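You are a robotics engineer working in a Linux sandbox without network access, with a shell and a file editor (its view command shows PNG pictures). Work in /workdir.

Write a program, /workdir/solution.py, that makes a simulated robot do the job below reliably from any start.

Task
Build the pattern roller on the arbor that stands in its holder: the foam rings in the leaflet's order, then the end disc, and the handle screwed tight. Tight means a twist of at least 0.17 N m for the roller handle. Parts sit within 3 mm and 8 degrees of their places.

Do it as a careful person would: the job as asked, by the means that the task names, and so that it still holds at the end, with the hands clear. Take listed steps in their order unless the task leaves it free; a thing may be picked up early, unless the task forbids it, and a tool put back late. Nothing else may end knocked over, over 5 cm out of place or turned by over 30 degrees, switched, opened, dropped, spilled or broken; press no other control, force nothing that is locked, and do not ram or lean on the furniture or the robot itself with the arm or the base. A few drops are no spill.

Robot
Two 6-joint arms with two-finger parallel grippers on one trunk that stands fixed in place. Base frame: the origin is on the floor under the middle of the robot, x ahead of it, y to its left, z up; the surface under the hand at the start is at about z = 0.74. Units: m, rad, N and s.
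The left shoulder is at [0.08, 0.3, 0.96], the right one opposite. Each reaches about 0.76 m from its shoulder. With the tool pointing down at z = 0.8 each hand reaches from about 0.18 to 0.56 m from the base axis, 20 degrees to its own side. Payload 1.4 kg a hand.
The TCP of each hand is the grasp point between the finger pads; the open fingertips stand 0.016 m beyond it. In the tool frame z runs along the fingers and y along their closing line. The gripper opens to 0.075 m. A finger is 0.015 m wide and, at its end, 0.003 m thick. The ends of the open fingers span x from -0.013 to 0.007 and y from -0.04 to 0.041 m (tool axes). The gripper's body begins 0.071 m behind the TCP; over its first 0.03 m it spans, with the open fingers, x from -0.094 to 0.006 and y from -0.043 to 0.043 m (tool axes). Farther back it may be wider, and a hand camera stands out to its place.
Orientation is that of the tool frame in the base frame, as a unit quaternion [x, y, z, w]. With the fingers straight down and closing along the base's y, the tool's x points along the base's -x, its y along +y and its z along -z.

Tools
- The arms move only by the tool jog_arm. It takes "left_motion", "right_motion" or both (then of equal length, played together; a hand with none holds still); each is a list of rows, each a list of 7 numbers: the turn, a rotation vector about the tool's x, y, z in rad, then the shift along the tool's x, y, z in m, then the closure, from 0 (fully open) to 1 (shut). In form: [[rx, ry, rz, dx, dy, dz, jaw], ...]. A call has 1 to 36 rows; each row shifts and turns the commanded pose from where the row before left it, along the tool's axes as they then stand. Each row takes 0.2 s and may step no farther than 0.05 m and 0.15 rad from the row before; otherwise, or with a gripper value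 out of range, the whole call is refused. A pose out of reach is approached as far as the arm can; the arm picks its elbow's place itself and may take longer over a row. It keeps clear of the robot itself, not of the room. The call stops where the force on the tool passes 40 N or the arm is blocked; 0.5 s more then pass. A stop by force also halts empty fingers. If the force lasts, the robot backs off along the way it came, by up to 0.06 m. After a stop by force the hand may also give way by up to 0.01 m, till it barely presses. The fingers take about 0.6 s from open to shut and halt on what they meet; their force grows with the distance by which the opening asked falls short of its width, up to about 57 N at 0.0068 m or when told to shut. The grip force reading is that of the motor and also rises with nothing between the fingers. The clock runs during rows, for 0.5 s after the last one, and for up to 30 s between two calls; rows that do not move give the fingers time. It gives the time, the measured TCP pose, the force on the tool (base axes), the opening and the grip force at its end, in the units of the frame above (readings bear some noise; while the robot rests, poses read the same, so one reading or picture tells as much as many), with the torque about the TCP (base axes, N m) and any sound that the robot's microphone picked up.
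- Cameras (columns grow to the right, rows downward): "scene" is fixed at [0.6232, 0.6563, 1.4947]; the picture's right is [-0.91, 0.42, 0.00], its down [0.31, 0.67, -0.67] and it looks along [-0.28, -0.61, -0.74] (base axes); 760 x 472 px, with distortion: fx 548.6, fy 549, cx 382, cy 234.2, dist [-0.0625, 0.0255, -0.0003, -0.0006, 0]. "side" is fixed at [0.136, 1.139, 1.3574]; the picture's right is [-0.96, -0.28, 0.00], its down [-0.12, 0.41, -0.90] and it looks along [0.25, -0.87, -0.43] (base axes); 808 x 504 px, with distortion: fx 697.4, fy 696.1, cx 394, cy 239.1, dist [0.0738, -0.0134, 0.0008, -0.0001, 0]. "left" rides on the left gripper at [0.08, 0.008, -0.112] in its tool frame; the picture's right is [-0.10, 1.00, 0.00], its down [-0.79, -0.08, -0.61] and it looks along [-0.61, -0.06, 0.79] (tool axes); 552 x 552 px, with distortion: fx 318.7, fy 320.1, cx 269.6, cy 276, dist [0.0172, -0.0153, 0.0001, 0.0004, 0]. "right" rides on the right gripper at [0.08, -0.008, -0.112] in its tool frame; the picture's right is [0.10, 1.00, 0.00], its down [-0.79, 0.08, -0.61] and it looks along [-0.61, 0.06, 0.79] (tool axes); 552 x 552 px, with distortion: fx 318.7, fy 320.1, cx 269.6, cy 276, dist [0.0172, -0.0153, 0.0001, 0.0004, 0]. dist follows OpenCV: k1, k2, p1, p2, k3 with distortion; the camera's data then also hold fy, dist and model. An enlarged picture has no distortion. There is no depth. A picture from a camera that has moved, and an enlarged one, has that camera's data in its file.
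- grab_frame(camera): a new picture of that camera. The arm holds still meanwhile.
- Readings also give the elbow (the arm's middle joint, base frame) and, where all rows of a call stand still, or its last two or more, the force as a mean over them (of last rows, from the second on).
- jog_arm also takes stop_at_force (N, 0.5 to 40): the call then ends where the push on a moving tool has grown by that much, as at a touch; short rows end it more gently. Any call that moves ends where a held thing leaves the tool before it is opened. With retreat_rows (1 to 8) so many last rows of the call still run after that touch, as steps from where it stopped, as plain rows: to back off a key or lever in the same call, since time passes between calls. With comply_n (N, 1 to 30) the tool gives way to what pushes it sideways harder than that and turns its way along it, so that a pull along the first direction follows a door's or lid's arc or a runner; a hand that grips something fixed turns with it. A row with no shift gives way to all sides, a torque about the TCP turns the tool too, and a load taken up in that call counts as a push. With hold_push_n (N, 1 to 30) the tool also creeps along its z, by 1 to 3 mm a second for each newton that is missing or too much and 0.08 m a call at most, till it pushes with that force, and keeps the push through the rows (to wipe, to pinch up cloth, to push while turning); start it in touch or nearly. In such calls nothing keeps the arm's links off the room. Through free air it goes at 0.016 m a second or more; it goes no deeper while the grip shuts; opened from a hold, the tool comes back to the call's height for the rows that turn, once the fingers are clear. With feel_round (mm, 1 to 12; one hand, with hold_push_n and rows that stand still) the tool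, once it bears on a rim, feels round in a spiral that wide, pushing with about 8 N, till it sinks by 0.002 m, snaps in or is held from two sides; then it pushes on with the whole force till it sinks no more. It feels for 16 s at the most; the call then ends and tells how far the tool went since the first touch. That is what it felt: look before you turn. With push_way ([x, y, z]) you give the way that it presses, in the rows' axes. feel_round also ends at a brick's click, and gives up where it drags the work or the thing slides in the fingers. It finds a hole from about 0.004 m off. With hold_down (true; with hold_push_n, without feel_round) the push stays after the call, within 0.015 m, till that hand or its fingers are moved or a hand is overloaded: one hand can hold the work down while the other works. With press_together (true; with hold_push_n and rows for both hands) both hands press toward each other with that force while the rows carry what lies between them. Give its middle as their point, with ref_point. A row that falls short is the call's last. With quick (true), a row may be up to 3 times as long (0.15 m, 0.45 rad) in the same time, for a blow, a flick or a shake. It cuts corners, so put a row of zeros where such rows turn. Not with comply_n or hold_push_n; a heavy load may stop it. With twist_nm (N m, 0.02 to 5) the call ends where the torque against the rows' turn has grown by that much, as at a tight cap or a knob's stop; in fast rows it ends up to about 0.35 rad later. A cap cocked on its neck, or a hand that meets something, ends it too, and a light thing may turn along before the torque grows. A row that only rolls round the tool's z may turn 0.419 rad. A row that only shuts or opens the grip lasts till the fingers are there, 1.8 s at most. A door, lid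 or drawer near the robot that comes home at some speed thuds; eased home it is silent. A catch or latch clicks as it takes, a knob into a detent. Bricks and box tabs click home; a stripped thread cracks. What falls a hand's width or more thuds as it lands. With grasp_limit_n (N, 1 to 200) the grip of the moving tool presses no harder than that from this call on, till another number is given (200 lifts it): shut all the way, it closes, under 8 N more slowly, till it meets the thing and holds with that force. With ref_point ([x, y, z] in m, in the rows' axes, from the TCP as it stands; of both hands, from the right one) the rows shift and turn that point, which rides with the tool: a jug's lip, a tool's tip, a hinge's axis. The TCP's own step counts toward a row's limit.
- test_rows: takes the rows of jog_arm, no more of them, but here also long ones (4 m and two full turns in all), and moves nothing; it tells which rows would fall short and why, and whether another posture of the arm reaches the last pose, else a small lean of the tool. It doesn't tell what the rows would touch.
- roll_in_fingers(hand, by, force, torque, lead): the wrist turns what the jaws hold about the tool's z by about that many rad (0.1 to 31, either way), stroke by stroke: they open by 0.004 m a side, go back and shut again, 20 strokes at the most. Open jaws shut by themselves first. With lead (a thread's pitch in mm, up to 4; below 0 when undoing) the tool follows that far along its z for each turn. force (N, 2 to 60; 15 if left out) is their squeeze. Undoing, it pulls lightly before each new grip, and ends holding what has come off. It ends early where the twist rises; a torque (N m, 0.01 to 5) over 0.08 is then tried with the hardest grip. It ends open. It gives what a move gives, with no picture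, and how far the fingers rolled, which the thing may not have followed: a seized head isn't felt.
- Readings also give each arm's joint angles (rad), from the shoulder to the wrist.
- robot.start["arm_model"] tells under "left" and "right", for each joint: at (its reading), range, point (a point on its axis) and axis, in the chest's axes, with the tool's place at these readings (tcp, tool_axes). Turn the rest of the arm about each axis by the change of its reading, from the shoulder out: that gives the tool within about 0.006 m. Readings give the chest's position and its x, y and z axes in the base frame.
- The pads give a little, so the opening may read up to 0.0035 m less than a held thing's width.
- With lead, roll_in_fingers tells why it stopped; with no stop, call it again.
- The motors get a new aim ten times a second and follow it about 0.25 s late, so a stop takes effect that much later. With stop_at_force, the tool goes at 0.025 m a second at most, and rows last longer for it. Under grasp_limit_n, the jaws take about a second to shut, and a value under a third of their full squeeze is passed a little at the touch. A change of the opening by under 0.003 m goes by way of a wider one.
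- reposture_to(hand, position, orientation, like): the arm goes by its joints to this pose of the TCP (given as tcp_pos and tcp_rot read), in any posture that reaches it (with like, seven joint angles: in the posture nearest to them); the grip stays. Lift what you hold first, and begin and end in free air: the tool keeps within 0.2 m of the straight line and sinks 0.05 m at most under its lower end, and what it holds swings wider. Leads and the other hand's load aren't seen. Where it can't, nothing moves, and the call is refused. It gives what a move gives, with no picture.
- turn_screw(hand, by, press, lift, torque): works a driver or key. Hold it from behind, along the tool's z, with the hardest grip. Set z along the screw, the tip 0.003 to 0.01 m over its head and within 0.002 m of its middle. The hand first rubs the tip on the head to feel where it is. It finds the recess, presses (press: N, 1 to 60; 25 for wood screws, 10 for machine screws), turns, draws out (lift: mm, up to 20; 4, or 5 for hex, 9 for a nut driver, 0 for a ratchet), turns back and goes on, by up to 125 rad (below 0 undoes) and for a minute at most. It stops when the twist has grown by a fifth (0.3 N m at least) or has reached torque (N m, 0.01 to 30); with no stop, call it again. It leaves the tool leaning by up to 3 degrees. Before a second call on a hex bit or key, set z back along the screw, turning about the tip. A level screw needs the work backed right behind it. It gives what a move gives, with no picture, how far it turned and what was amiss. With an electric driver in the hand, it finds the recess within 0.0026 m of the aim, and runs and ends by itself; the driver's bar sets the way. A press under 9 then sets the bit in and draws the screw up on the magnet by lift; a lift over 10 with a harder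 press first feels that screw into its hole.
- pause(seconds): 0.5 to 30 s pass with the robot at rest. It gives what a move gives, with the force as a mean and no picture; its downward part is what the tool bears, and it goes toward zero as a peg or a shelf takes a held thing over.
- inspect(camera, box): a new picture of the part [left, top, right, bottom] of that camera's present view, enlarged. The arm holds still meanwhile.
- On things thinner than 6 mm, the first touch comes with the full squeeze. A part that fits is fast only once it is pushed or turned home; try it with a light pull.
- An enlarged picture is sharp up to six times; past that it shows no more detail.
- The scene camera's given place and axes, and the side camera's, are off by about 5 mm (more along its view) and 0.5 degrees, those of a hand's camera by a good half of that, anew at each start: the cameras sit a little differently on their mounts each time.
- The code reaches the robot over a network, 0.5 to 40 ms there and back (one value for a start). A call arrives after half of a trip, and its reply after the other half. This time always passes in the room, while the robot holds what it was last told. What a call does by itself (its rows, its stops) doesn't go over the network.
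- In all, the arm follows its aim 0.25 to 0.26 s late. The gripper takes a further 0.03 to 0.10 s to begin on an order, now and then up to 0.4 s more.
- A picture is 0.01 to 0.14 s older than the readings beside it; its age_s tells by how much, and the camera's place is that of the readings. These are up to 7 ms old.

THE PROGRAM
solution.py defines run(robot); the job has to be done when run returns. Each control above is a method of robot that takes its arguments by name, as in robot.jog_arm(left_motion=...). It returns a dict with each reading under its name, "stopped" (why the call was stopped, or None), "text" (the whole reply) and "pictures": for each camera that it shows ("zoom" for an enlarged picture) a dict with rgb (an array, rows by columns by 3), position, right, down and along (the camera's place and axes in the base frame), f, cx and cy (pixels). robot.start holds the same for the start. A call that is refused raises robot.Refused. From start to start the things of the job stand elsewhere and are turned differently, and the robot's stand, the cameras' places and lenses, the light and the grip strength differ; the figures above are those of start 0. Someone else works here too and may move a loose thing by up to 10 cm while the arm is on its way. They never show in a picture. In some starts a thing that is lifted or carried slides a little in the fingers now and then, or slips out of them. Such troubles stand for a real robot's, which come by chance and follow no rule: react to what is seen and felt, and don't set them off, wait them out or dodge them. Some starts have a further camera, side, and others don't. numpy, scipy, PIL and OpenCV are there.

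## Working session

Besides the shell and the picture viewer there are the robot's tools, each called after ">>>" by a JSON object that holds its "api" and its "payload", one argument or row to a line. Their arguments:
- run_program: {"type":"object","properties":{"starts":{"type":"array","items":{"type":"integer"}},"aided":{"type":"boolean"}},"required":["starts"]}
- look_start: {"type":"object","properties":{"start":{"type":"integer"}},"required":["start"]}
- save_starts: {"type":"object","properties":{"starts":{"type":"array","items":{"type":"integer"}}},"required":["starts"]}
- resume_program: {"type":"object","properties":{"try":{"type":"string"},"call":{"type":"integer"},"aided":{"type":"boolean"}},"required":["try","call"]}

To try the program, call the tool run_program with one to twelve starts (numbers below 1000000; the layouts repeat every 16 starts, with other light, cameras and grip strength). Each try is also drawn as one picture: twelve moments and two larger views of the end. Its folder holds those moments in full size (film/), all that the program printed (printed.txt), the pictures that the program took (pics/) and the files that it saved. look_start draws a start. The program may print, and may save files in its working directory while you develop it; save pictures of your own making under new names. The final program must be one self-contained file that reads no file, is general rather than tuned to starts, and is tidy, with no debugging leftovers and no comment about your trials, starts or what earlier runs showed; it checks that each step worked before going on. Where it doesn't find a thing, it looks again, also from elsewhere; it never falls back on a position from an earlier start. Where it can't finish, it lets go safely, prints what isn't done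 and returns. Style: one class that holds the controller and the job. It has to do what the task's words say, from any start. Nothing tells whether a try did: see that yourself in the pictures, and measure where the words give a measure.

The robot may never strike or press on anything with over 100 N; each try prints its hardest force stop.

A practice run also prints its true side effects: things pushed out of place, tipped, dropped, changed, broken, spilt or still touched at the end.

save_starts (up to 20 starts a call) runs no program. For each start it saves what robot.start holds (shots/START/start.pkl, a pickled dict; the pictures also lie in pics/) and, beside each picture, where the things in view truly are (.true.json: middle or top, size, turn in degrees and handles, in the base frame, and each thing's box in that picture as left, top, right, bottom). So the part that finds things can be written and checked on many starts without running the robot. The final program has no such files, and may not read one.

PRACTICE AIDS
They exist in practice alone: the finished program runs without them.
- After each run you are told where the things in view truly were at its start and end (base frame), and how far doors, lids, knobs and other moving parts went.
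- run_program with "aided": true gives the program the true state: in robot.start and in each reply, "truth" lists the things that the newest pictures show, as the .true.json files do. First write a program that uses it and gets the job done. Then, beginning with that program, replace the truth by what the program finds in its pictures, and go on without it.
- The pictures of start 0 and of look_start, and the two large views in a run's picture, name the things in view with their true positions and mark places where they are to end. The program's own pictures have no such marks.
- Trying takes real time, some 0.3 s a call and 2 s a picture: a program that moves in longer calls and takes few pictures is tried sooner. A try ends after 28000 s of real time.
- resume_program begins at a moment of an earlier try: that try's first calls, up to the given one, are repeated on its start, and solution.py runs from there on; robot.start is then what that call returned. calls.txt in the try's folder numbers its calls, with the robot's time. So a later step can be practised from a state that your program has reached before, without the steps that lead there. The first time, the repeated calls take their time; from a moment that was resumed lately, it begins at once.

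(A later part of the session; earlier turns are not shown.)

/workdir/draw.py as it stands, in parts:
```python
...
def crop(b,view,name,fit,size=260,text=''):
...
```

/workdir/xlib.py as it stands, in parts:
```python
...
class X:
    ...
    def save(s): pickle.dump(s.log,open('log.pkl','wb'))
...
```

>>> {"api": "run_program", "payload": {
  "starts": [120,121,122,123,124,125,126,127,128,129,130,131],
  "aided": false
}}

```text
start 120: the program ran to its end; ended at 933 s after 386 calls; force stops 0; side effects: none; picture: runs/031_start120/film.png
truly, at the start (base frame, m): dotted ring middle [0.486, 0.309, 0.748], turned 8.0 degrees; ribbed ring middle [0.496, 0.179, 0.748], turned -111.0 degrees; diamond pattern ring middle [0.376, 0.029, 0.748], turned -76.0 degrees; striped ring middle [0.621, -0.085, 0.748], turned 74.0 degrees; diamond pattern ring middle [0.342, 0.152, 0.748], turned -34.0 degrees; ribbed ring middle [0.396, 0.285, 0.748], turned 36.0 degrees; dotted ring middle [0.495, -0.106, 0.748], turned -21.0 degrees; end disc middle [0.36, -0.161, 0.745], turned 15.0 degrees; roller handle middle [0.631, 0.002, 0.77], turned -118.0 degrees; ball castor middle [0.45, -0.304, 0.759], turned 90.0 degrees; ball castor middle [0.45, -0.36, 0.759], turned 90.0 degrees; ball castor middle [0.51, -0.332, 0.759], turned 90.0 degrees; ball castor middle [0.45, -0.416, 0.759], turned 90.0 degrees; ball castor middle [0.51, -0.388, 0.759], turned 90.0 degrees; baren sole middle [0.5, -0.55, 0.784], turned -90.0 degrees; roller arbor middle [0.51, 0.05, 0.847], turned -90.0 degrees
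truly, at the end (base frame, m): dotted ring middle [0.51, 0.05, 0.915], turned -6.0 degrees; ribbed ring middle [0.51, 0.05, 0.899], turned -94.0 degrees; diamond pattern ring middle [0.51, 0.05, 0.851], turned -92.0 degrees; striped ring middle [0.51, 0.05, 0.867], turned 88.0 degrees; diamond pattern ring middle [0.51, 0.05, 0.883], turned -4.0 degrees; ribbed ring middle [0.51, 0.049, 0.835], turned -2.0 degrees; dotted ring middle [0.509, 0.05, 0.819], turned -1.0 degrees; end disc middle [0.509, 0.05, 0.928], turned 39.0 degrees; roller handle middle [0.51, 0.05, 0.963], turned -127.0 degrees; ball castor middle [0.45, -0.416, 0.759], turned 90.0 degrees; ball castor middle [0.45, -0.36, 0.759], turned 90.0 degrees; baren sole middle [0.5, -0.55, 0.784], turned -90.0 degrees; ball castor middle [0.45, -0.304, 0.759], turned 90.0 degrees; ball castor middle [0.51, -0.388, 0.759], turned 90.0 degrees; ball castor middle [0.51, -0.332, 0.759], turned 90.0 degrees
The roller is built and its handle is tight.

start 121: the program ran to its end; ended at 968 s after 388 calls; force stops 0; side effects: none; picture: runs/031_start121/film.png
truly, at the start (base frame, m): dotted ring middle [0.539, 0.149, 0.748], turned 5.0 degrees; ribbed ring middle [0.599, 0.068, 0.748], turned 12.0 degrees; diamond pattern ring middle [0.59, 0.245, 0.748], turned -106.0 degrees; striped ring middle [0.584, -0.024, 0.748], turned 41.0 degrees; diamond pattern ring middle [0.485, -0.193, 0.748], turned -83.0 degrees; ribbed ring middle [0.368, 0.267, 0.748], turned 106.0 degrees; dotted ring middle [0.444, -0.027, 0.748], turned -13.0 degrees; end disc middle [0.706, -0.145, 0.745], turned -54.0 degrees; roller handle middle [0.401, -0.145, 0.77], turned 119.0 degrees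; ball castor middle [0.45, -0.416, 0.759], turned 90.0 degrees; ball castor middle [0.45, -0.36, 0.759], turned 90.0 degrees; roller arbor middle [0.51, 0.05, 0.847], turned -90.0 degrees; ball castor middle [0.45, -0.304, 0.759], turned 90.0 degrees; baren sole middle [0.5, -0.55, 0.784], turned -90.0 degrees; ball castor middle [0.51, -0.388, 0.759], turned 90.0 degrees; ball castor middle [0.51, -0.332, 0.759], turned 90.0 degrees
truly, at the end (base frame, m): dotted ring middle [0.51, 0.05, 0.915], turned 84.0 degrees; ribbed ring middle [0.51, 0.05, 0.899], turned -4.0 degrees; diamond pattern ring middle [0.51, 0.05, 0.851], turned -92.0 degrees; striped ring middle [0.51, 0.05, 0.867], turned -3.0 degrees; diamond pattern ring middle [0.51, 0.05, 0.883], turned -4.0 degrees; ribbed ring middle [0.51, 0.05, 0.835], turned 89.0 degrees; dotted ring middle [0.51, 0.05, 0.819], turned -91.0 degrees; end disc middle [0.51, 0.051, 0.928], turned -40.0 degrees; roller handle middle [0.51, 0.05, 0.963], turned 106.0 degrees; ball castor middle [0.45, -0.416, 0.759], turned 90.0 degrees; ball castor middle [0.45, -0.36, 0.759], turned 90.0 degrees; white spacer block middle [0.505, 0.507, 0.762], turned -90.0 degrees; red clamp block middle [0.505, 0.449, 0.751], turned -90.0 degrees; bed rest middle [0.505, 0.39, 0.763], turned 0.0 degrees; ball castor middle [0.45, -0.304, 0.759], turned 90.0 degrees; black saddle block middle [0.505, 0.565, 0.752], turned -90.0 degrees
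The roller is built and its handle is tight.

start 122: the program ran to its end; ended at 870 s after 359 calls; force stops 0; side effects: none; picture: runs/031_start122/film.png
truly, at the start (base frame, m): dotted ring middle [0.53, 0.284, 0.748], turned 120.0 degrees; ribbed ring middle [0.45, 0.231, 0.748], turned 70.0 degrees; diamond pattern ring middle [0.619, 0.195, 0.748], turned 163.0 degrees; striped ring middle [0.637, -0.126, 0.748], turned 84.0 degrees; diamond pattern ring middle [0.364, 0.05, 0.748], turned 165.0 degrees; ribbed ring middle [0.266, 0.189, 0.748], turned 89.0 degrees; dotted ring middle [0.609, 0.076, 0.748], turned 20.0 degrees; end disc middle [0.291, 0.061, 0.745], turned 50.0 degrees; roller handle middle [0.409, -0.049, 0.77], turned -95.0 degrees; roller arbor middle [0.46, 0.1, 0.847], turned -90.0 degrees; ball castor middle [0.4, -0.254, 0.759], turned 90.0 degrees; ball castor middle [0.4, -0.31, 0.759], turned 90.0 degrees; ball castor middle [0.46, -0.282, 0.759], turned 90.0 degrees; bed rest middle [0.455, 0.44, 0.763], turned 0.0 degrees; ball castor middle [0.4, -0.366, 0.759], turned 90.0 degrees; ball castor middle [0.46, -0.338, 0.759], turned 90.0 degrees
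truly, at the end (base frame, m): dotted ring middle [0.46, 0.1, 0.819], turned 91.0 degrees; ribbed ring middle [0.46, 0.1, 0.835], turned 91.0 degrees; diamond pattern ring middle [0.46, 0.1, 0.851], turned -179.0 degrees; striped ring middle [0.46, 0.1, 0.867], turned 91.0 degrees; diamond pattern ring middle [0.46, 0.1, 0.883], turned 178.0 degrees; ribbed ring middle [0.46, 0.1, 0.899], turned 178.0 degrees; dotted ring middle [0.46, 0.1, 0.915], turned -4.0 degrees; end disc middle [0.46, 0.1, 0.928], turned 20.0 degrees; roller handle middle [0.46, 0.1, 0.963], turned -43.0 degrees; ball castor middle [0.4, -0.366, 0.759], turned 90.0 degrees; baren sole middle [0.45, -0.5, 0.784], turned -90.0 degrees; ball castor middle [0.4, -0.31, 0.759], turned 90.0 degrees; ball castor middle [0.46, -0.338, 0.759], turned 90.0 degrees; ball castor middle [0.4, -0.254, 0.759], turned 90.0 degrees; ball castor middle [0.46, -0.282, 0.759], turned 90.0 degrees; white spacer block middle [0.455, 0.557, 0.762], turned -90.0 degrees
The roller is built and its handle is tight.

start 123: the program ran to its end; ended at 997 s after 384 calls; force stops 0; side effects: none; picture: runs/031_start123/film.png
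truly, at the start (base frame, m): dotted ring middle [0.482, 0.044, 0.748], turned -137.0 degrees; ribbed ring middle [0.39, 0.169, 0.748], turned -156.0 degrees; diamond pattern ring middle [0.498, 0.295, 0.748], turned -129.0 degrees; striped ring middle [0.598, -0.051, 0.748], turned 125.0 degrees; diamond pattern ring middle [0.586, 0.293, 0.748], turned 121.0 degrees; ribbed ring middle [0.54, 0.415, 0.748], turned 167.0 degrees; dotted ring middle [0.385, 0.403, 0.748], turned 105.0 degrees; end disc middle [0.385, 0.015, 0.745], turned -64.0 degrees; roller handle middle [0.569, 0.071, 0.77], turned -18.0 degrees; ball castor middle [0.45, -0.316, 0.759], turned 90.0 degrees; ball castor middle [0.45, -0.26, 0.759], turned 90.0 degrees; ball castor middle [0.45, -0.204, 0.759], turned 90.0 degrees; ball castor middle [0.51, -0.288, 0.759], turned 90.0 degrees; ball castor middle [0.51, -0.232, 0.759], turned 90.0 degrees; baren sole middle [0.5, -0.45, 0.784], turned -90.0 degrees; roller arbor middle [0.51, 0.15, 0.847], turned -90.0 degrees
truly, at the end (base frame, m): dotted ring middle [0.51, 0.15, 0.915], turned 175.0 degrees; ribbed ring middle [0.51, 0.15, 0.835], turned 179.0 degrees; diamond pattern ring middle [0.51, 0.15, 0.883], turned 177.0 degrees; striped ring middle [0.51, 0.149, 0.867], turned 178.0 degrees; diamond pattern ring middle [0.51, 0.15, 0.851], turned 88.0 degrees; ribbed ring middle [0.51, 0.149, 0.899], turned 86.0 degrees; dotted ring middle [0.51, 0.15, 0.819], turned 89.0 degrees; end disc middle [0.51, 0.149, 0.928], turned -44.0 degrees; roller handle middle [0.51, 0.15, 0.963], turned -56.0 degrees; bed rest middle [0.505, 0.49, 0.763], turned 0.0 degrees; red clamp block middle [0.505, 0.549, 0.751], turned -90.0 degrees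; white spacer block middle [0.505, 0.607, 0.762], turned -90.0 degrees; black saddle block middle [0.505, 0.665, 0.752], turned -90.0 degrees; hand wheel middle [0.603, 0.523, 0.774], turned -180.0 degrees; baren sole middle [0.5, -0.45, 0.784], turned -90.0 degrees; ball castor middle [0.45, -0.316, 0.759], turned 90.0 degrees
The roller is built and its handle is tight.

start 124: the program ran to its end; ended at 892 s after 353 calls; force stops 0; side effects: none; picture: runs/031_start124/film.png
truly, at the start (base frame, m): dotted ring middle [0.489, 0.117, 0.748], turned 51.0 degrees; ribbed ring middle [0.367, -0.139, 0.748], turned 153.0 degrees; diamond pattern ring middle [0.391, 0.26, 0.748], turned 139.0 degrees; striped ring middle [0.548, -0.262, 0.748], turned 12.0 degrees; diamond pattern ring middle [0.577, -0.182, 0.748], turned -115.0 degrees; ribbed ring middle [0.613, 0.036, 0.748], turned 13.0 degrees; dotted ring middle [0.52, 0.205, 0.748], turned -12.0 degrees; end disc middle [0.435, 0.012, 0.745], turned -141.0 degrees; roller handle middle [0.324, 0.017, 0.77], turned -92.0 degrees; roller arbor middle [0.51, -0.05, 0.847], turned -90.0 degrees; bed rest middle [0.505, 0.29, 0.763], turned 0.0 degrees; red clamp block middle [0.505, 0.349, 0.751], turned -90.0 degrees; white spacer block middle [0.505, 0.407, 0.762], turned -90.0 degrees; hand wheel middle [0.603, 0.323, 0.774], turned -180.0 degrees; black saddle block middle [0.505, 0.465, 0.752], turned -90.0 degrees; thumb nut middle [0.6, 0.403, 0.747], turned 90.0 degrees
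truly, at the end (base frame, m): dotted ring middle [0.51, -0.049, 0.819], turned 0.0 degrees; ribbed ring middle [0.51, -0.05, 0.835], turned -179.0 degrees; diamond pattern ring middle [0.51, -0.05, 0.883], turned 87.0 degrees; striped ring middle [0.51, -0.05, 0.867], turned -1.0 degrees; diamond pattern ring middle [0.51, -0.05, 0.851], turned -87.0 degrees; ribbed ring middle [0.51, -0.05, 0.899], turned -4.0 degrees; dotted ring middle [0.51, -0.05, 0.915], turned -95.0 degrees; end disc middle [0.51, -0.05, 0.928], turned -89.0 degrees; roller handle middle [0.51, -0.05, 0.963], turned -118.0 degrees; white spacer block middle [0.505, 0.407, 0.762], turned -90.0 degrees; black saddle block middle [0.505, 0.465, 0.752], turned -90.0 degrees; red clamp block middle [0.505, 0.349, 0.751], turned -90.0 degrees; bed rest middle [0.505, 0.29, 0.763], turned 0.0 degrees; press base middle [0.58, 0.6, 0.801], turned -90.0 degrees; thumb nut middle [0.6, 0.465, 0.747], turned 90.0 degrees; thumb nut middle [0.6, 0.403, 0.747], turned 90.0 degrees
The roller is built and its handle is tight.

start 125: the program ran to its end; ended at 1049 s after 451 calls; force stops 0; side effects: none; picture: runs/031_start125/film.png
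truly, at the start (base frame, m): dotted ring middle [0.376, -0.05, 0.748], turned 67.0 degrees; ribbed ring middle [0.547, -0.147, 0.748], turned 12.0 degrees; diamond pattern ring middle [0.689, -0.072, 0.748], turned -32.0 degrees; striped ring middle [0.656, 0.035, 0.748], turned 142.0 degrees; diamond pattern ring middle [0.423, -0.277, 0.748], turned -116.0 degrees; ribbed ring middle [0.552, 0.242, 0.748], turned -23.0 degrees; dotted ring middle [0.384, 0.17, 0.748], turned 80.0 degrees; end disc middle [0.704, 0.143, 0.745], turned 145.0 degrees; roller handle middle [0.534, 0.138, 0.77], turned -113.0 degrees; white spacer block middle [0.555, 0.457, 0.762], turned -90.0 degrees; roller arbor middle [0.56, 0.0, 0.847], turned -90.0 degrees; black saddle block middle [0.555, 0.515, 0.752], turned -90.0 degrees; red clamp block middle [0.555, 0.399, 0.751], turned -90.0 degrees; bed rest middle [0.555, 0.34, 0.763], turned 0.0 degrees; ball castor middle [0.5, -0.354, 0.759], turned 90.0 degrees
truly, at the end (base frame, m): dotted ring middle [0.56, 0.0, 0.915], turned -6.0 degrees; ribbed ring middle [0.56, 0.001, 0.835], turned 88.0 degrees; diamond pattern ring middle [0.56, 0.0, 0.883], turned -3.0 degrees; striped ring middle [0.56, 0.0, 0.867], turned 178.0 degrees; diamond pattern ring middle [0.56, 0.0, 0.851], turned -92.0 degrees; ribbed ring middle [0.56, 0.0, 0.899], turned -95.0 degrees; dotted ring middle [0.56, 0.001, 0.819], turned -1.0 degrees; end disc middle [0.559, 0.001, 0.928], turned 122.0 degrees; roller handle middle [0.56, 0.0, 0.963], turned -131.0 degrees; ball castor middle [0.5, -0.466, 0.759], turned 90.0 degrees; ball castor middle [0.5, -0.41, 0.759], turned 90.0 degrees; ball castor middle [0.5, -0.354, 0.759], turned 90.0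 degrees; ball castor middle [0.56, -0.438, 0.759], turned 90.0 degrees; baren sole middle [0.55, -0.6, 0.784], turned -90.0 degrees; white spacer block middle [0.555, 0.457, 0.762], turned -90.0 degrees; ball castor middle [0.56, -0.382, 0.759], turned 90.0 degrees
The roller is built and its handle is tight.

start 126: the program ran to its end; ended at 856 s after 344 calls; force stops 0; side effects: none; picture: runs/031_start126/film.png
truly, at the start (base frame, m): dotted ring middle [0.414, -0.512, 0.748], turned 110.0 degrees; ribbed ring middle [0.387, -0.597, 0.748], turned -59.0 degrees; diamond pattern ring middle [0.446, -0.084, 0.748], turned 48.0 degrees; striped ring middle [0.43, -0.233, 0.748], turned 94.0 degrees; diamond pattern ring middle [0.549, -0.484, 0.748], turned -10.0 degrees; ribbed ring middle [0.582, -0.053, 0.748], turned -46.0 degrees; dotted ring middle [0.67, -0.198, 0.748], turned -5.0 degrees; end disc middle [0.651, -0.353, 0.745], turned -87.0 degrees; roller handle middle [0.576, -0.293, 0.77], turned -176.0 degrees; roller arbor middle [0.502, -0.361, 0.847], turned -135.0 degrees; ball castor middle [0.209, -0.569, 0.759], turned 45.0 degrees; ball castor middle [0.17, -0.608, 0.759], turned 45.0 degrees; ball castor middle [0.232, -0.631, 0.759], turned 45.0 degrees
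truly, at the end (base frame, m): dotted ring middle [0.502, -0.36, 0.819], turned 135.0 degrees; ribbed ring middle [0.502, -0.361, 0.835], turned -45.0 degrees; diamond pattern ring middle [0.503, -0.36, 0.851], turned 45.0 degrees; striped ring middle [0.503, -0.361, 0.867], turned 45.0 degrees; diamond pattern ring middle [0.502, -0.361, 0.883], turned 44.0 degrees; ribbed ring middle [0.502, -0.36, 0.899], turned -48.0 degrees; dotted ring middle [0.502, -0.36, 0.915], turned -49.0 degrees; end disc middle [0.503, -0.361, 0.928], turned -67.0 degrees; roller handle middle [0.502, -0.361, 0.963], turned -89.0 degrees; ball castor middle [0.209, -0.569, 0.759], turned 45.0 degrees; ball castor middle [0.232, -0.631, 0.759], turned 45.0 degrees; ball castor middle [0.17, -0.608, 0.759], turned 45.0 degrees; roller arbor middle [0.502, -0.361, 0.847], turned -135.0 degrees; ball castor middle [0.192, -0.67, 0.759], turned 45.0 degrees; ball castor middle [0.13, -0.648, 0.759], turned 45.0 degrees; baren sole middle [0.071, -0.778, 0.784], turned -135.0 degrees
The roller is built and its handle is tight.

start 127: the program ran to its end; ended at 832 s after 339 calls; force stops 0; side effects: none; picture: runs/031_start127/film.png
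truly, at the start (base frame, m): dotted ring middle [0.451, 0.042, 0.748], turned -52.0 degrees; ribbed ring middle [0.325, 0.05, 0.748], turned -126.0 degrees; diamond pattern ring middle [0.461, 0.419, 0.748], turned -169.0 degrees; striped ring middle [0.468, 0.24, 0.748], turned -156.0 degrees; diamond pattern ring middle [0.543, 0.057, 0.748], turned 61.0 degrees; ribbed ring middle [0.265, 0.213, 0.748], turned 6.0 degrees; dotted ring middle [0.554, 0.243, 0.748], turned 53.0 degrees; end disc middle [0.54, -0.06, 0.745], turned 125.0 degrees; roller handle middle [0.469, -0.041, 0.77], turned 102.0 degrees; ball castor middle [0.4, -0.316, 0.759], turned 90.0 degrees; ball castor middle [0.4, -0.26, 0.759], turned 90.0 degrees; ball castor middle [0.46, -0.288, 0.759], turned 90.0 degrees; ball castor middle [0.46, -0.232, 0.759], turned 90.0 degrees; ball castor middle [0.4, -0.204, 0.759], turned 90.0 degrees; baren sole middle [0.45, -0.45, 0.784], turned -90.0 degrees; roller arbor middle [0.46, 0.15, 0.847], turned -90.0 degrees
truly, at the end (base frame, m): dotted ring middle [0.46, 0.15, 0.915], turned -4.0 degrees; ribbed ring middle [0.46, 0.15, 0.835], turned -90.0 degrees; diamond pattern ring middle [0.46, 0.15, 0.851], turned 90.0 degrees; striped ring middle [0.46, 0.151, 0.867], turned -91.0 degrees; diamond pattern ring middle [0.46, 0.15, 0.883], turned 88.0 degrees; ribbed ring middle [0.46, 0.15, 0.899], turned 87.0 degrees; dotted ring middle [0.46, 0.15, 0.819], turned 0.0 degrees; end disc middle [0.461, 0.151, 0.928], turned 120.0 degrees; roller handle middle [0.46, 0.15, 0.963], turned 139.0 degrees; baren sole middle [0.45, -0.45, 0.784], turned -90.0 degrees; ball castor middle [0.4, -0.316, 0.759], turned 90.0 degrees; ball castor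 middle [0.4, -0.26, 0.759], turned 90.0 degrees; ball castor middle [0.46, -0.288, 0.759], turned 90.0 degrees; bed rest middle [0.455, 0.49, 0.763], turned 0.0 degrees; red clamp block middle [0.455, 0.549, 0.751], turned -90.0 degrees; ball castor middle [0.4, -0.204, 0.759], turned 90.0 degrees
The roller is built and its handle is tight.

start 128: the program ran to its end; ended at 906 s after 377 calls; force stops 0; side effects: none; picture: runs/031_start128/film.png
truly, at the start (base frame, m): dotted ring middle [0.431, 0.355, 0.748], turned 107.0 degrees; ribbed ring middle [0.311, -0.186, 0.748], turned -170.0 degrees; diamond pattern ring middle [0.407, 0.217, 0.748], turned -142.0 degrees; striped ring middle [0.604, -0.129, 0.748], turned 175.0 degrees; diamond pattern ring middle [0.356, 0.06, 0.748], turned -165.0 degrees; ribbed ring middle [0.332, 0.307, 0.748], turned 166.0 degrees; dotted ring middle [0.522, -0.01, 0.748], turned 173.0 degrees; end disc middle [0.371, -0.04, 0.745], turned -26.0 degrees; roller handle middle [0.484, 0.155, 0.77], turned 119.0 degrees; ball castor middle [0.4, -0.31, 0.759], turned 90.0 degrees; ball castor middle [0.4, -0.254, 0.759], turned 90.0 degrees; ball castor middle [0.46, -0.282, 0.759], turned 90.0 degrees; ball castor middle [0.4, -0.366, 0.759], turned 90.0 degrees; ball castor middle [0.46, -0.338, 0.759], turned 90.0 degrees; baren sole middle [0.45, -0.5, 0.784], turned -90.0 degrees; roller arbor middle [0.46, 0.1, 0.847], turned -90.0 degrees
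truly, at the end (base frame, m): dotted ring middle [0.46, 0.1, 0.915], turned 85.0 degrees; ribbed ring middle [0.46, 0.1, 0.899], turned -94.0 degrees; diamond pattern ring middle [0.46, 0.1, 0.851], turned 178.0 degrees; striped ring middle [0.46, 0.1, 0.867], turned 178.0 degrees; diamond pattern ring middle [0.46, 0.1, 0.883], turned 177.0 degrees; ribbed ring middle [0.46, 0.099, 0.835], turned 179.0 degrees; dotted ring middle [0.46, 0.1, 0.819], turned 180.0 degrees; end disc middle [0.46, 0.1, 0.928], turned -14.0 degrees; roller handle middle [0.46, 0.1, 0.963], turned 173.0 degrees; ball castor middle [0.4, -0.366, 0.759], turned 90.0 degrees; baren sole middle [0.45, -0.5, 0.784], turned -90.0 degrees; ball castor middle [0.4, -0.31, 0.759], turned 90.0 degrees; ball castor middle [0.46, -0.338, 0.759], turned 90.0 degrees; ball castor middle [0.4, -0.254, 0.759], turned 90.0 degrees; ball castor middle [0.46, -0.282, 0.759], turned 90.0 degrees
The roller is built and its handle is tight.

start 129: the program ran to its end; ended at 798 s after 340 calls; force stops 0; side effects: none; picture: runs/031_start129/film.png
truly, at the start (base frame, m): dotted ring middle [0.374, 0.075, 0.748], turned 83.0 degrees; ribbed ring middle [0.393, -0.055, 0.748], turned -120.0 degrees; diamond pattern ring middle [0.564, 0.139, 0.748], turned -59.0 degrees; striped ring middle [0.29, 0.297, 0.748], turned -145.0 degrees; diamond pattern ring middle [0.379, 0.271, 0.748], turned -161.0 degrees; ribbed ring middle [0.482, 0.288, 0.748], turned -5.0 degrees; dotted ring middle [0.358, 0.184, 0.748], turned 13.0 degrees; end disc middle [0.479, 0.406, 0.745], turned -172.0 degrees; roller handle middle [0.532, 0.223, 0.77], turned -50.0 degrees; ball castor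 middle [0.4, -0.316, 0.759], turned 90.0 degrees; ball castor middle [0.4, -0.26, 0.759], turned 90.0 degrees; ball castor middle [0.46, -0.288, 0.759], turned 90.0 degrees; ball castor middle [0.46, -0.232, 0.759], turned 90.0 degrees; ball castor middle [0.4, -0.204, 0.759], turned 90.0 degrees; baren sole middle [0.45, -0.45, 0.784], turned -90.0 degrees; roller arbor middle [0.46, 0.15, 0.847], turned -90.0 degrees
truly, at the end (base frame, m): dotted ring middle [0.46, 0.15, 0.819], turned 91.0 degrees; ribbed ring middle [0.46, 0.15, 0.835], turned -90.0 degrees; diamond pattern ring middle [0.46, 0.151, 0.883], turned -2.0 degrees; striped ring middle [0.46, 0.15, 0.867], turned -91.0 degrees; diamond pattern ring middle [0.46, 0.15, 0.851], turned -179.0 degrees; ribbed ring middle [0.46, 0.15, 0.899], turned -3.0 degrees; dotted ring middle [0.46, 0.15, 0.915], turned -4.0 degrees; end disc middle [0.46, 0.151, 0.928], turned 146.0 degrees; roller handle middle [0.46, 0.15, 0.963], turned 20.0 degrees; baren sole middle [0.45, -0.45, 0.784], turned -90.0 degrees; ball castor middle [0.4, -0.316, 0.759], turned 90.0 degrees; ball castor middle [0.4, -0.26, 0.759], turned 90.0 degrees; ball castor middle [0.46, -0.288, 0.759], turned 90.0 degrees; ball castor middle [0.4, -0.204, 0.759], turned 90.0 degrees; ball castor middle [0.46, -0.232, 0.759], turned 90.0 degrees; white spacer block middle [0.455, 0.607, 0.762], turned -90.0 degrees
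The roller is built and its handle is tight.

start 130: the program ran to its end; ended at 873 s after 353 calls; force stops 0; side effects: none; picture: runs/031_start130/film.png
truly, at the start (base frame, m): dotted ring middle [0.6, -0.126, 0.748], turned -56.0 degrees; ribbed ring middle [0.496, -0.26, 0.748], turned 24.0 degrees; diamond pattern ring middle [0.373, 0.114, 0.748], turned -179.0 degrees; striped ring middle [0.46, -0.095, 0.748], turned -25.0 degrees; diamond pattern ring middle [0.589, -0.039, 0.748], turned -144.0 degrees; ribbed ring middle [0.393, 0.012, 0.748], turned -173.0 degrees; dotted ring middle [0.266, -0.091, 0.748], turned -81.0 degrees; end disc middle [0.342, -0.08, 0.745], turned -16.0 degrees; roller handle middle [0.495, -0.189, 0.77], turned -33.0 degrees; roller arbor middle [0.46, 0.0, 0.847], turned -90.0 degrees; ball castor middle [0.4, -0.354, 0.759], turned 90.0 degrees; ball castor middle [0.4, -0.41, 0.759], turned 90.0 degrees; ball castor middle [0.46, -0.382, 0.759], turned 90.0 degrees; ball castor middle [0.4, -0.466, 0.759], turned 90.0 degrees; ball castor middle [0.46, -0.438, 0.759], turned 90.0 degrees; bed rest middle [0.455, 0.34, 0.763], turned 0.0 degrees
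truly, at the end (base frame, m): dotted ring middle [0.46, 0.0, 0.819], turned -89.0 degrees; ribbed ring middle [0.46, 0.0, 0.835], turned 1.0 degrees; diamond pattern ring middle [0.459, 0.0, 0.851], turned -179.0 degrees; striped ring middle [0.459, 0.001, 0.867], turned -90.0 degrees; diamond pattern ring middle [0.46, 0.0, 0.883], turned -91.0 degrees; ribbed ring middle [0.46, 0.0, 0.899], turned 178.0 degrees; dotted ring middle [0.46, 0.001, 0.915], turned -3.0 degrees; end disc middle [0.459, 0.0, 0.928], turned -24.0 degrees; roller handle middle [0.46, 0.0, 0.963], turned 16.0 degrees; ball castor middle [0.4, -0.466, 0.759], turned 90.0 degrees; ball castor middle [0.4, -0.41, 0.759], turned 90.0 degrees; ball castor middle [0.4, -0.354, 0.759], turned 90.0 degrees; ball castor middle [0.46, -0.438, 0.759], turned 90.0 degrees; ball castor middle [0.46, -0.382, 0.759], turned 90.0 degrees; baren sole middle [0.45, -0.6, 0.784], turned -90.0 degrees; bed rest middle [0.455, 0.34, 0.763], turned 0.0 degrees
The roller is built and its handle is tight.

start 131: the program ran to its end; ended at 901 s after 374 calls; force stops 0; side effects: none; picture: runs/031_start131/film.png
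truly, at the start (base frame, m): dotted ring middle [0.363, 0.109, 0.748], turned 106.0 degrees; ribbed ring middle [0.639, -0.015, 0.748], turned -41.0 degrees; diamond pattern ring middle [0.31, 0.396, 0.748], turned -7.0 degrees; striped ring middle [0.692, 0.084, 0.748], turned -58.0 degrees; diamond pattern ring middle [0.434, 0.08, 0.748], turned -6.0 degrees; ribbed ring middle [0.568, 0.223, 0.748], turned 162.0 degrees; dotted ring middle [0.485, 0.409, 0.748], turned 156.0 degrees; end disc middle [0.684, 0.268, 0.745], turned 103.0 degrees; roller handle middle [0.527, 0.016, 0.77], turned 137.0 degrees; ball castor middle [0.45, -0.316, 0.759], turned 90.0 degrees; ball castor middle [0.45, -0.26, 0.759], turned 90.0 degrees; ball castor middle [0.45, -0.204, 0.759], turned 90.0 degrees; ball castor middle [0.51, -0.288, 0.759], turned 90.0 degrees; ball castor middle [0.51, -0.232, 0.759], turned 90.0 degrees; baren sole middle [0.5, -0.45, 0.784], turned -90.0 degrees; bed rest middle [0.505, 0.49, 0.763], turned 0.0 degrees
truly, at the end (base frame, m): dotted ring middle [0.51, 0.15, 0.819], turned 91.0 degrees; ribbed ring middle [0.51, 0.15, 0.899], turned -3.0 degrees; diamond pattern ring middle [0.51, 0.15, 0.851], turned -91.0 degrees; striped ring middle [0.51, 0.15, 0.867], turned -2.0 degrees; diamond pattern ring middle [0.51, 0.15, 0.883], turned -2.0 degrees; ribbed ring middle [0.51, 0.15, 0.835], turned 90.0 degrees; dotted ring middle [0.51, 0.15, 0.915], turned 85.0 degrees; end disc middle [0.51, 0.15, 0.928], turned 81.0 degrees; roller handle middle [0.51, 0.15, 0.963], turned 133.0 degrees; baren sole middle [0.5, -0.45, 0.784], turned -90.0 degrees; bed rest middle [0.505, 0.49, 0.763], turned 0.0 degrees; ball castor middle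 [0.45, -0.316, 0.759], turned 90.0 degrees; red clamp block middle [0.505, 0.549, 0.751], turned -90.0 degrees; white spacer block middle [0.505, 0.607, 0.762], turned -90.0 degrees; ball castor middle [0.45, -0.26, 0.759], turned 90.0 degrees; ball castor middle [0.51, -0.288, 0.759], turned 90.0 degrees
The roller is built and its handle is tight.
```

```bash
cd /workdir && md5sum solution.py runs/031_start131/solution.py && cat runs/029_start*/printed.txt runs/031_start*/printed.txt | sort | uniq -c && python - <<'EOF'
from PIL import Image, ImageDraw
M=Image.new('RGB',(4*480,3*300))
for i,s in enumerate(range(120,132)):
    im=Image.open(f'runs/031_start{s}/film.png').convert('RGB'); w,h=im.size
    c=im.crop((0,int(h*0.6),w//2,h)).resize((480,300)); ImageDraw.Draw(c).text((4,4),str(s),fill='red')
    M.paste(c,(i%4*480,i//4*300))
M.save('tmp/ends_031.png')
EOF
```

```text
bb63ef0441b064b1ef3f394834b300d7  solution.py
bb63ef0441b064b1ef3f394834b300d7  runs/031_start131/solution.py
     24 The roller is built and its handle is tight.
```

View /workdir/tmp/ends_031.png

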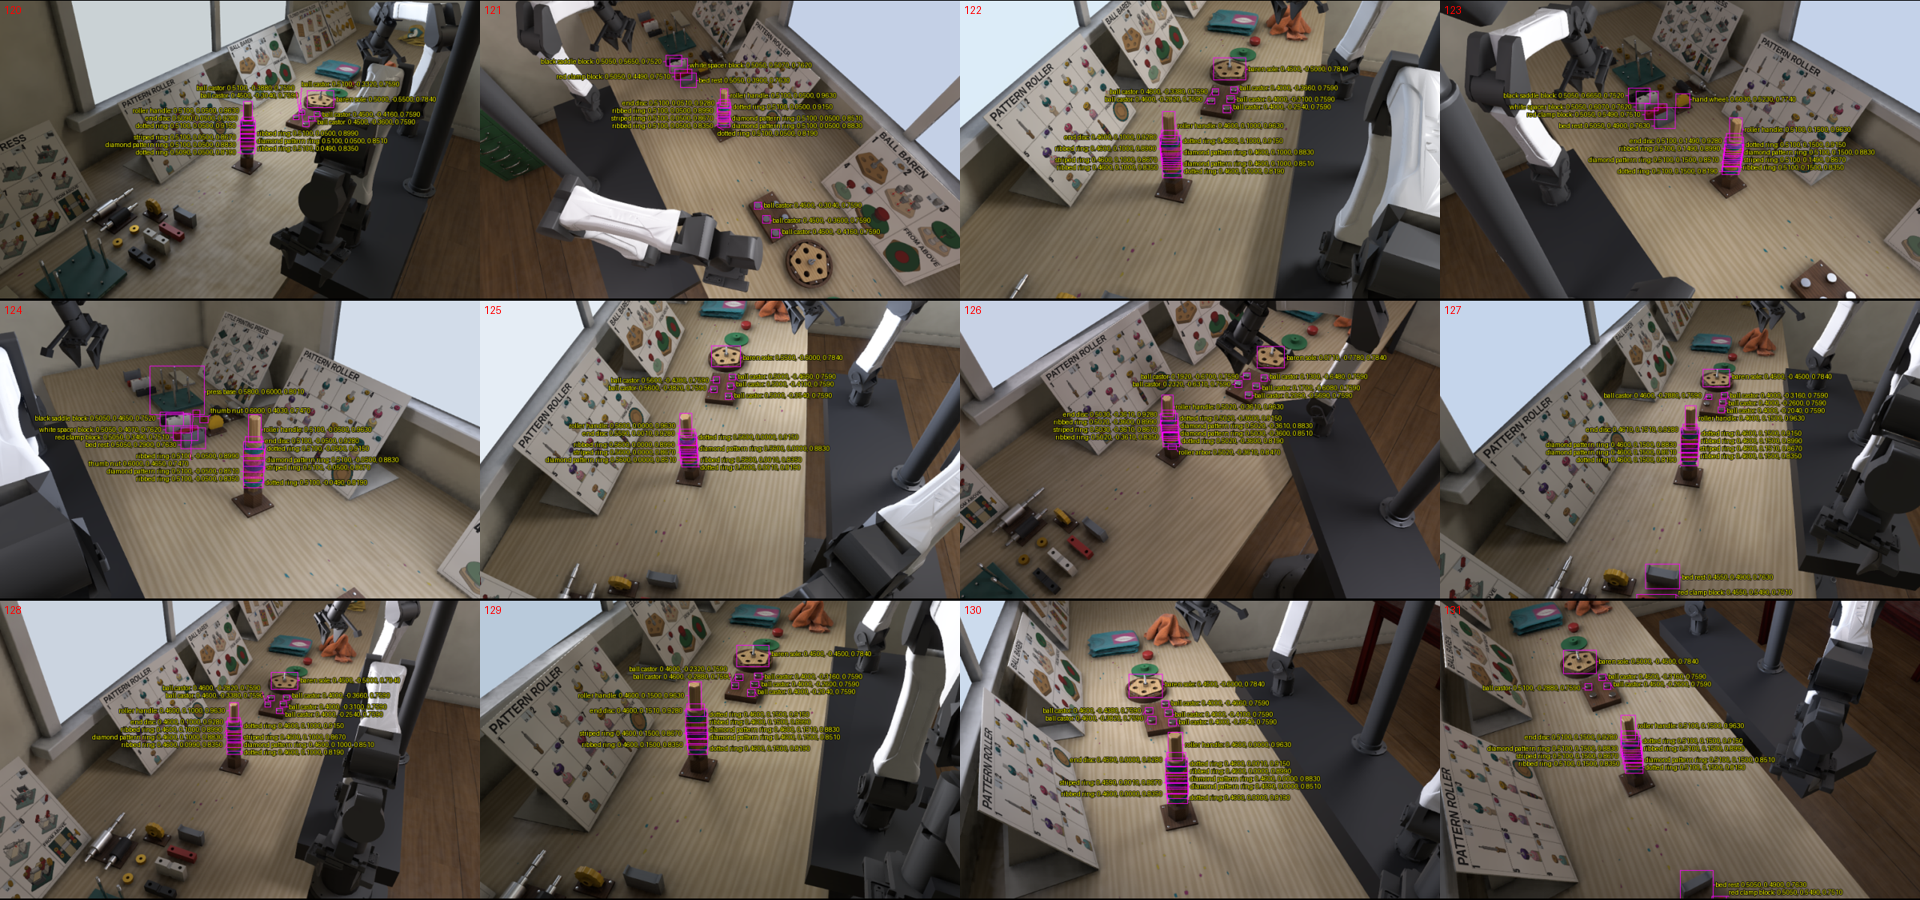

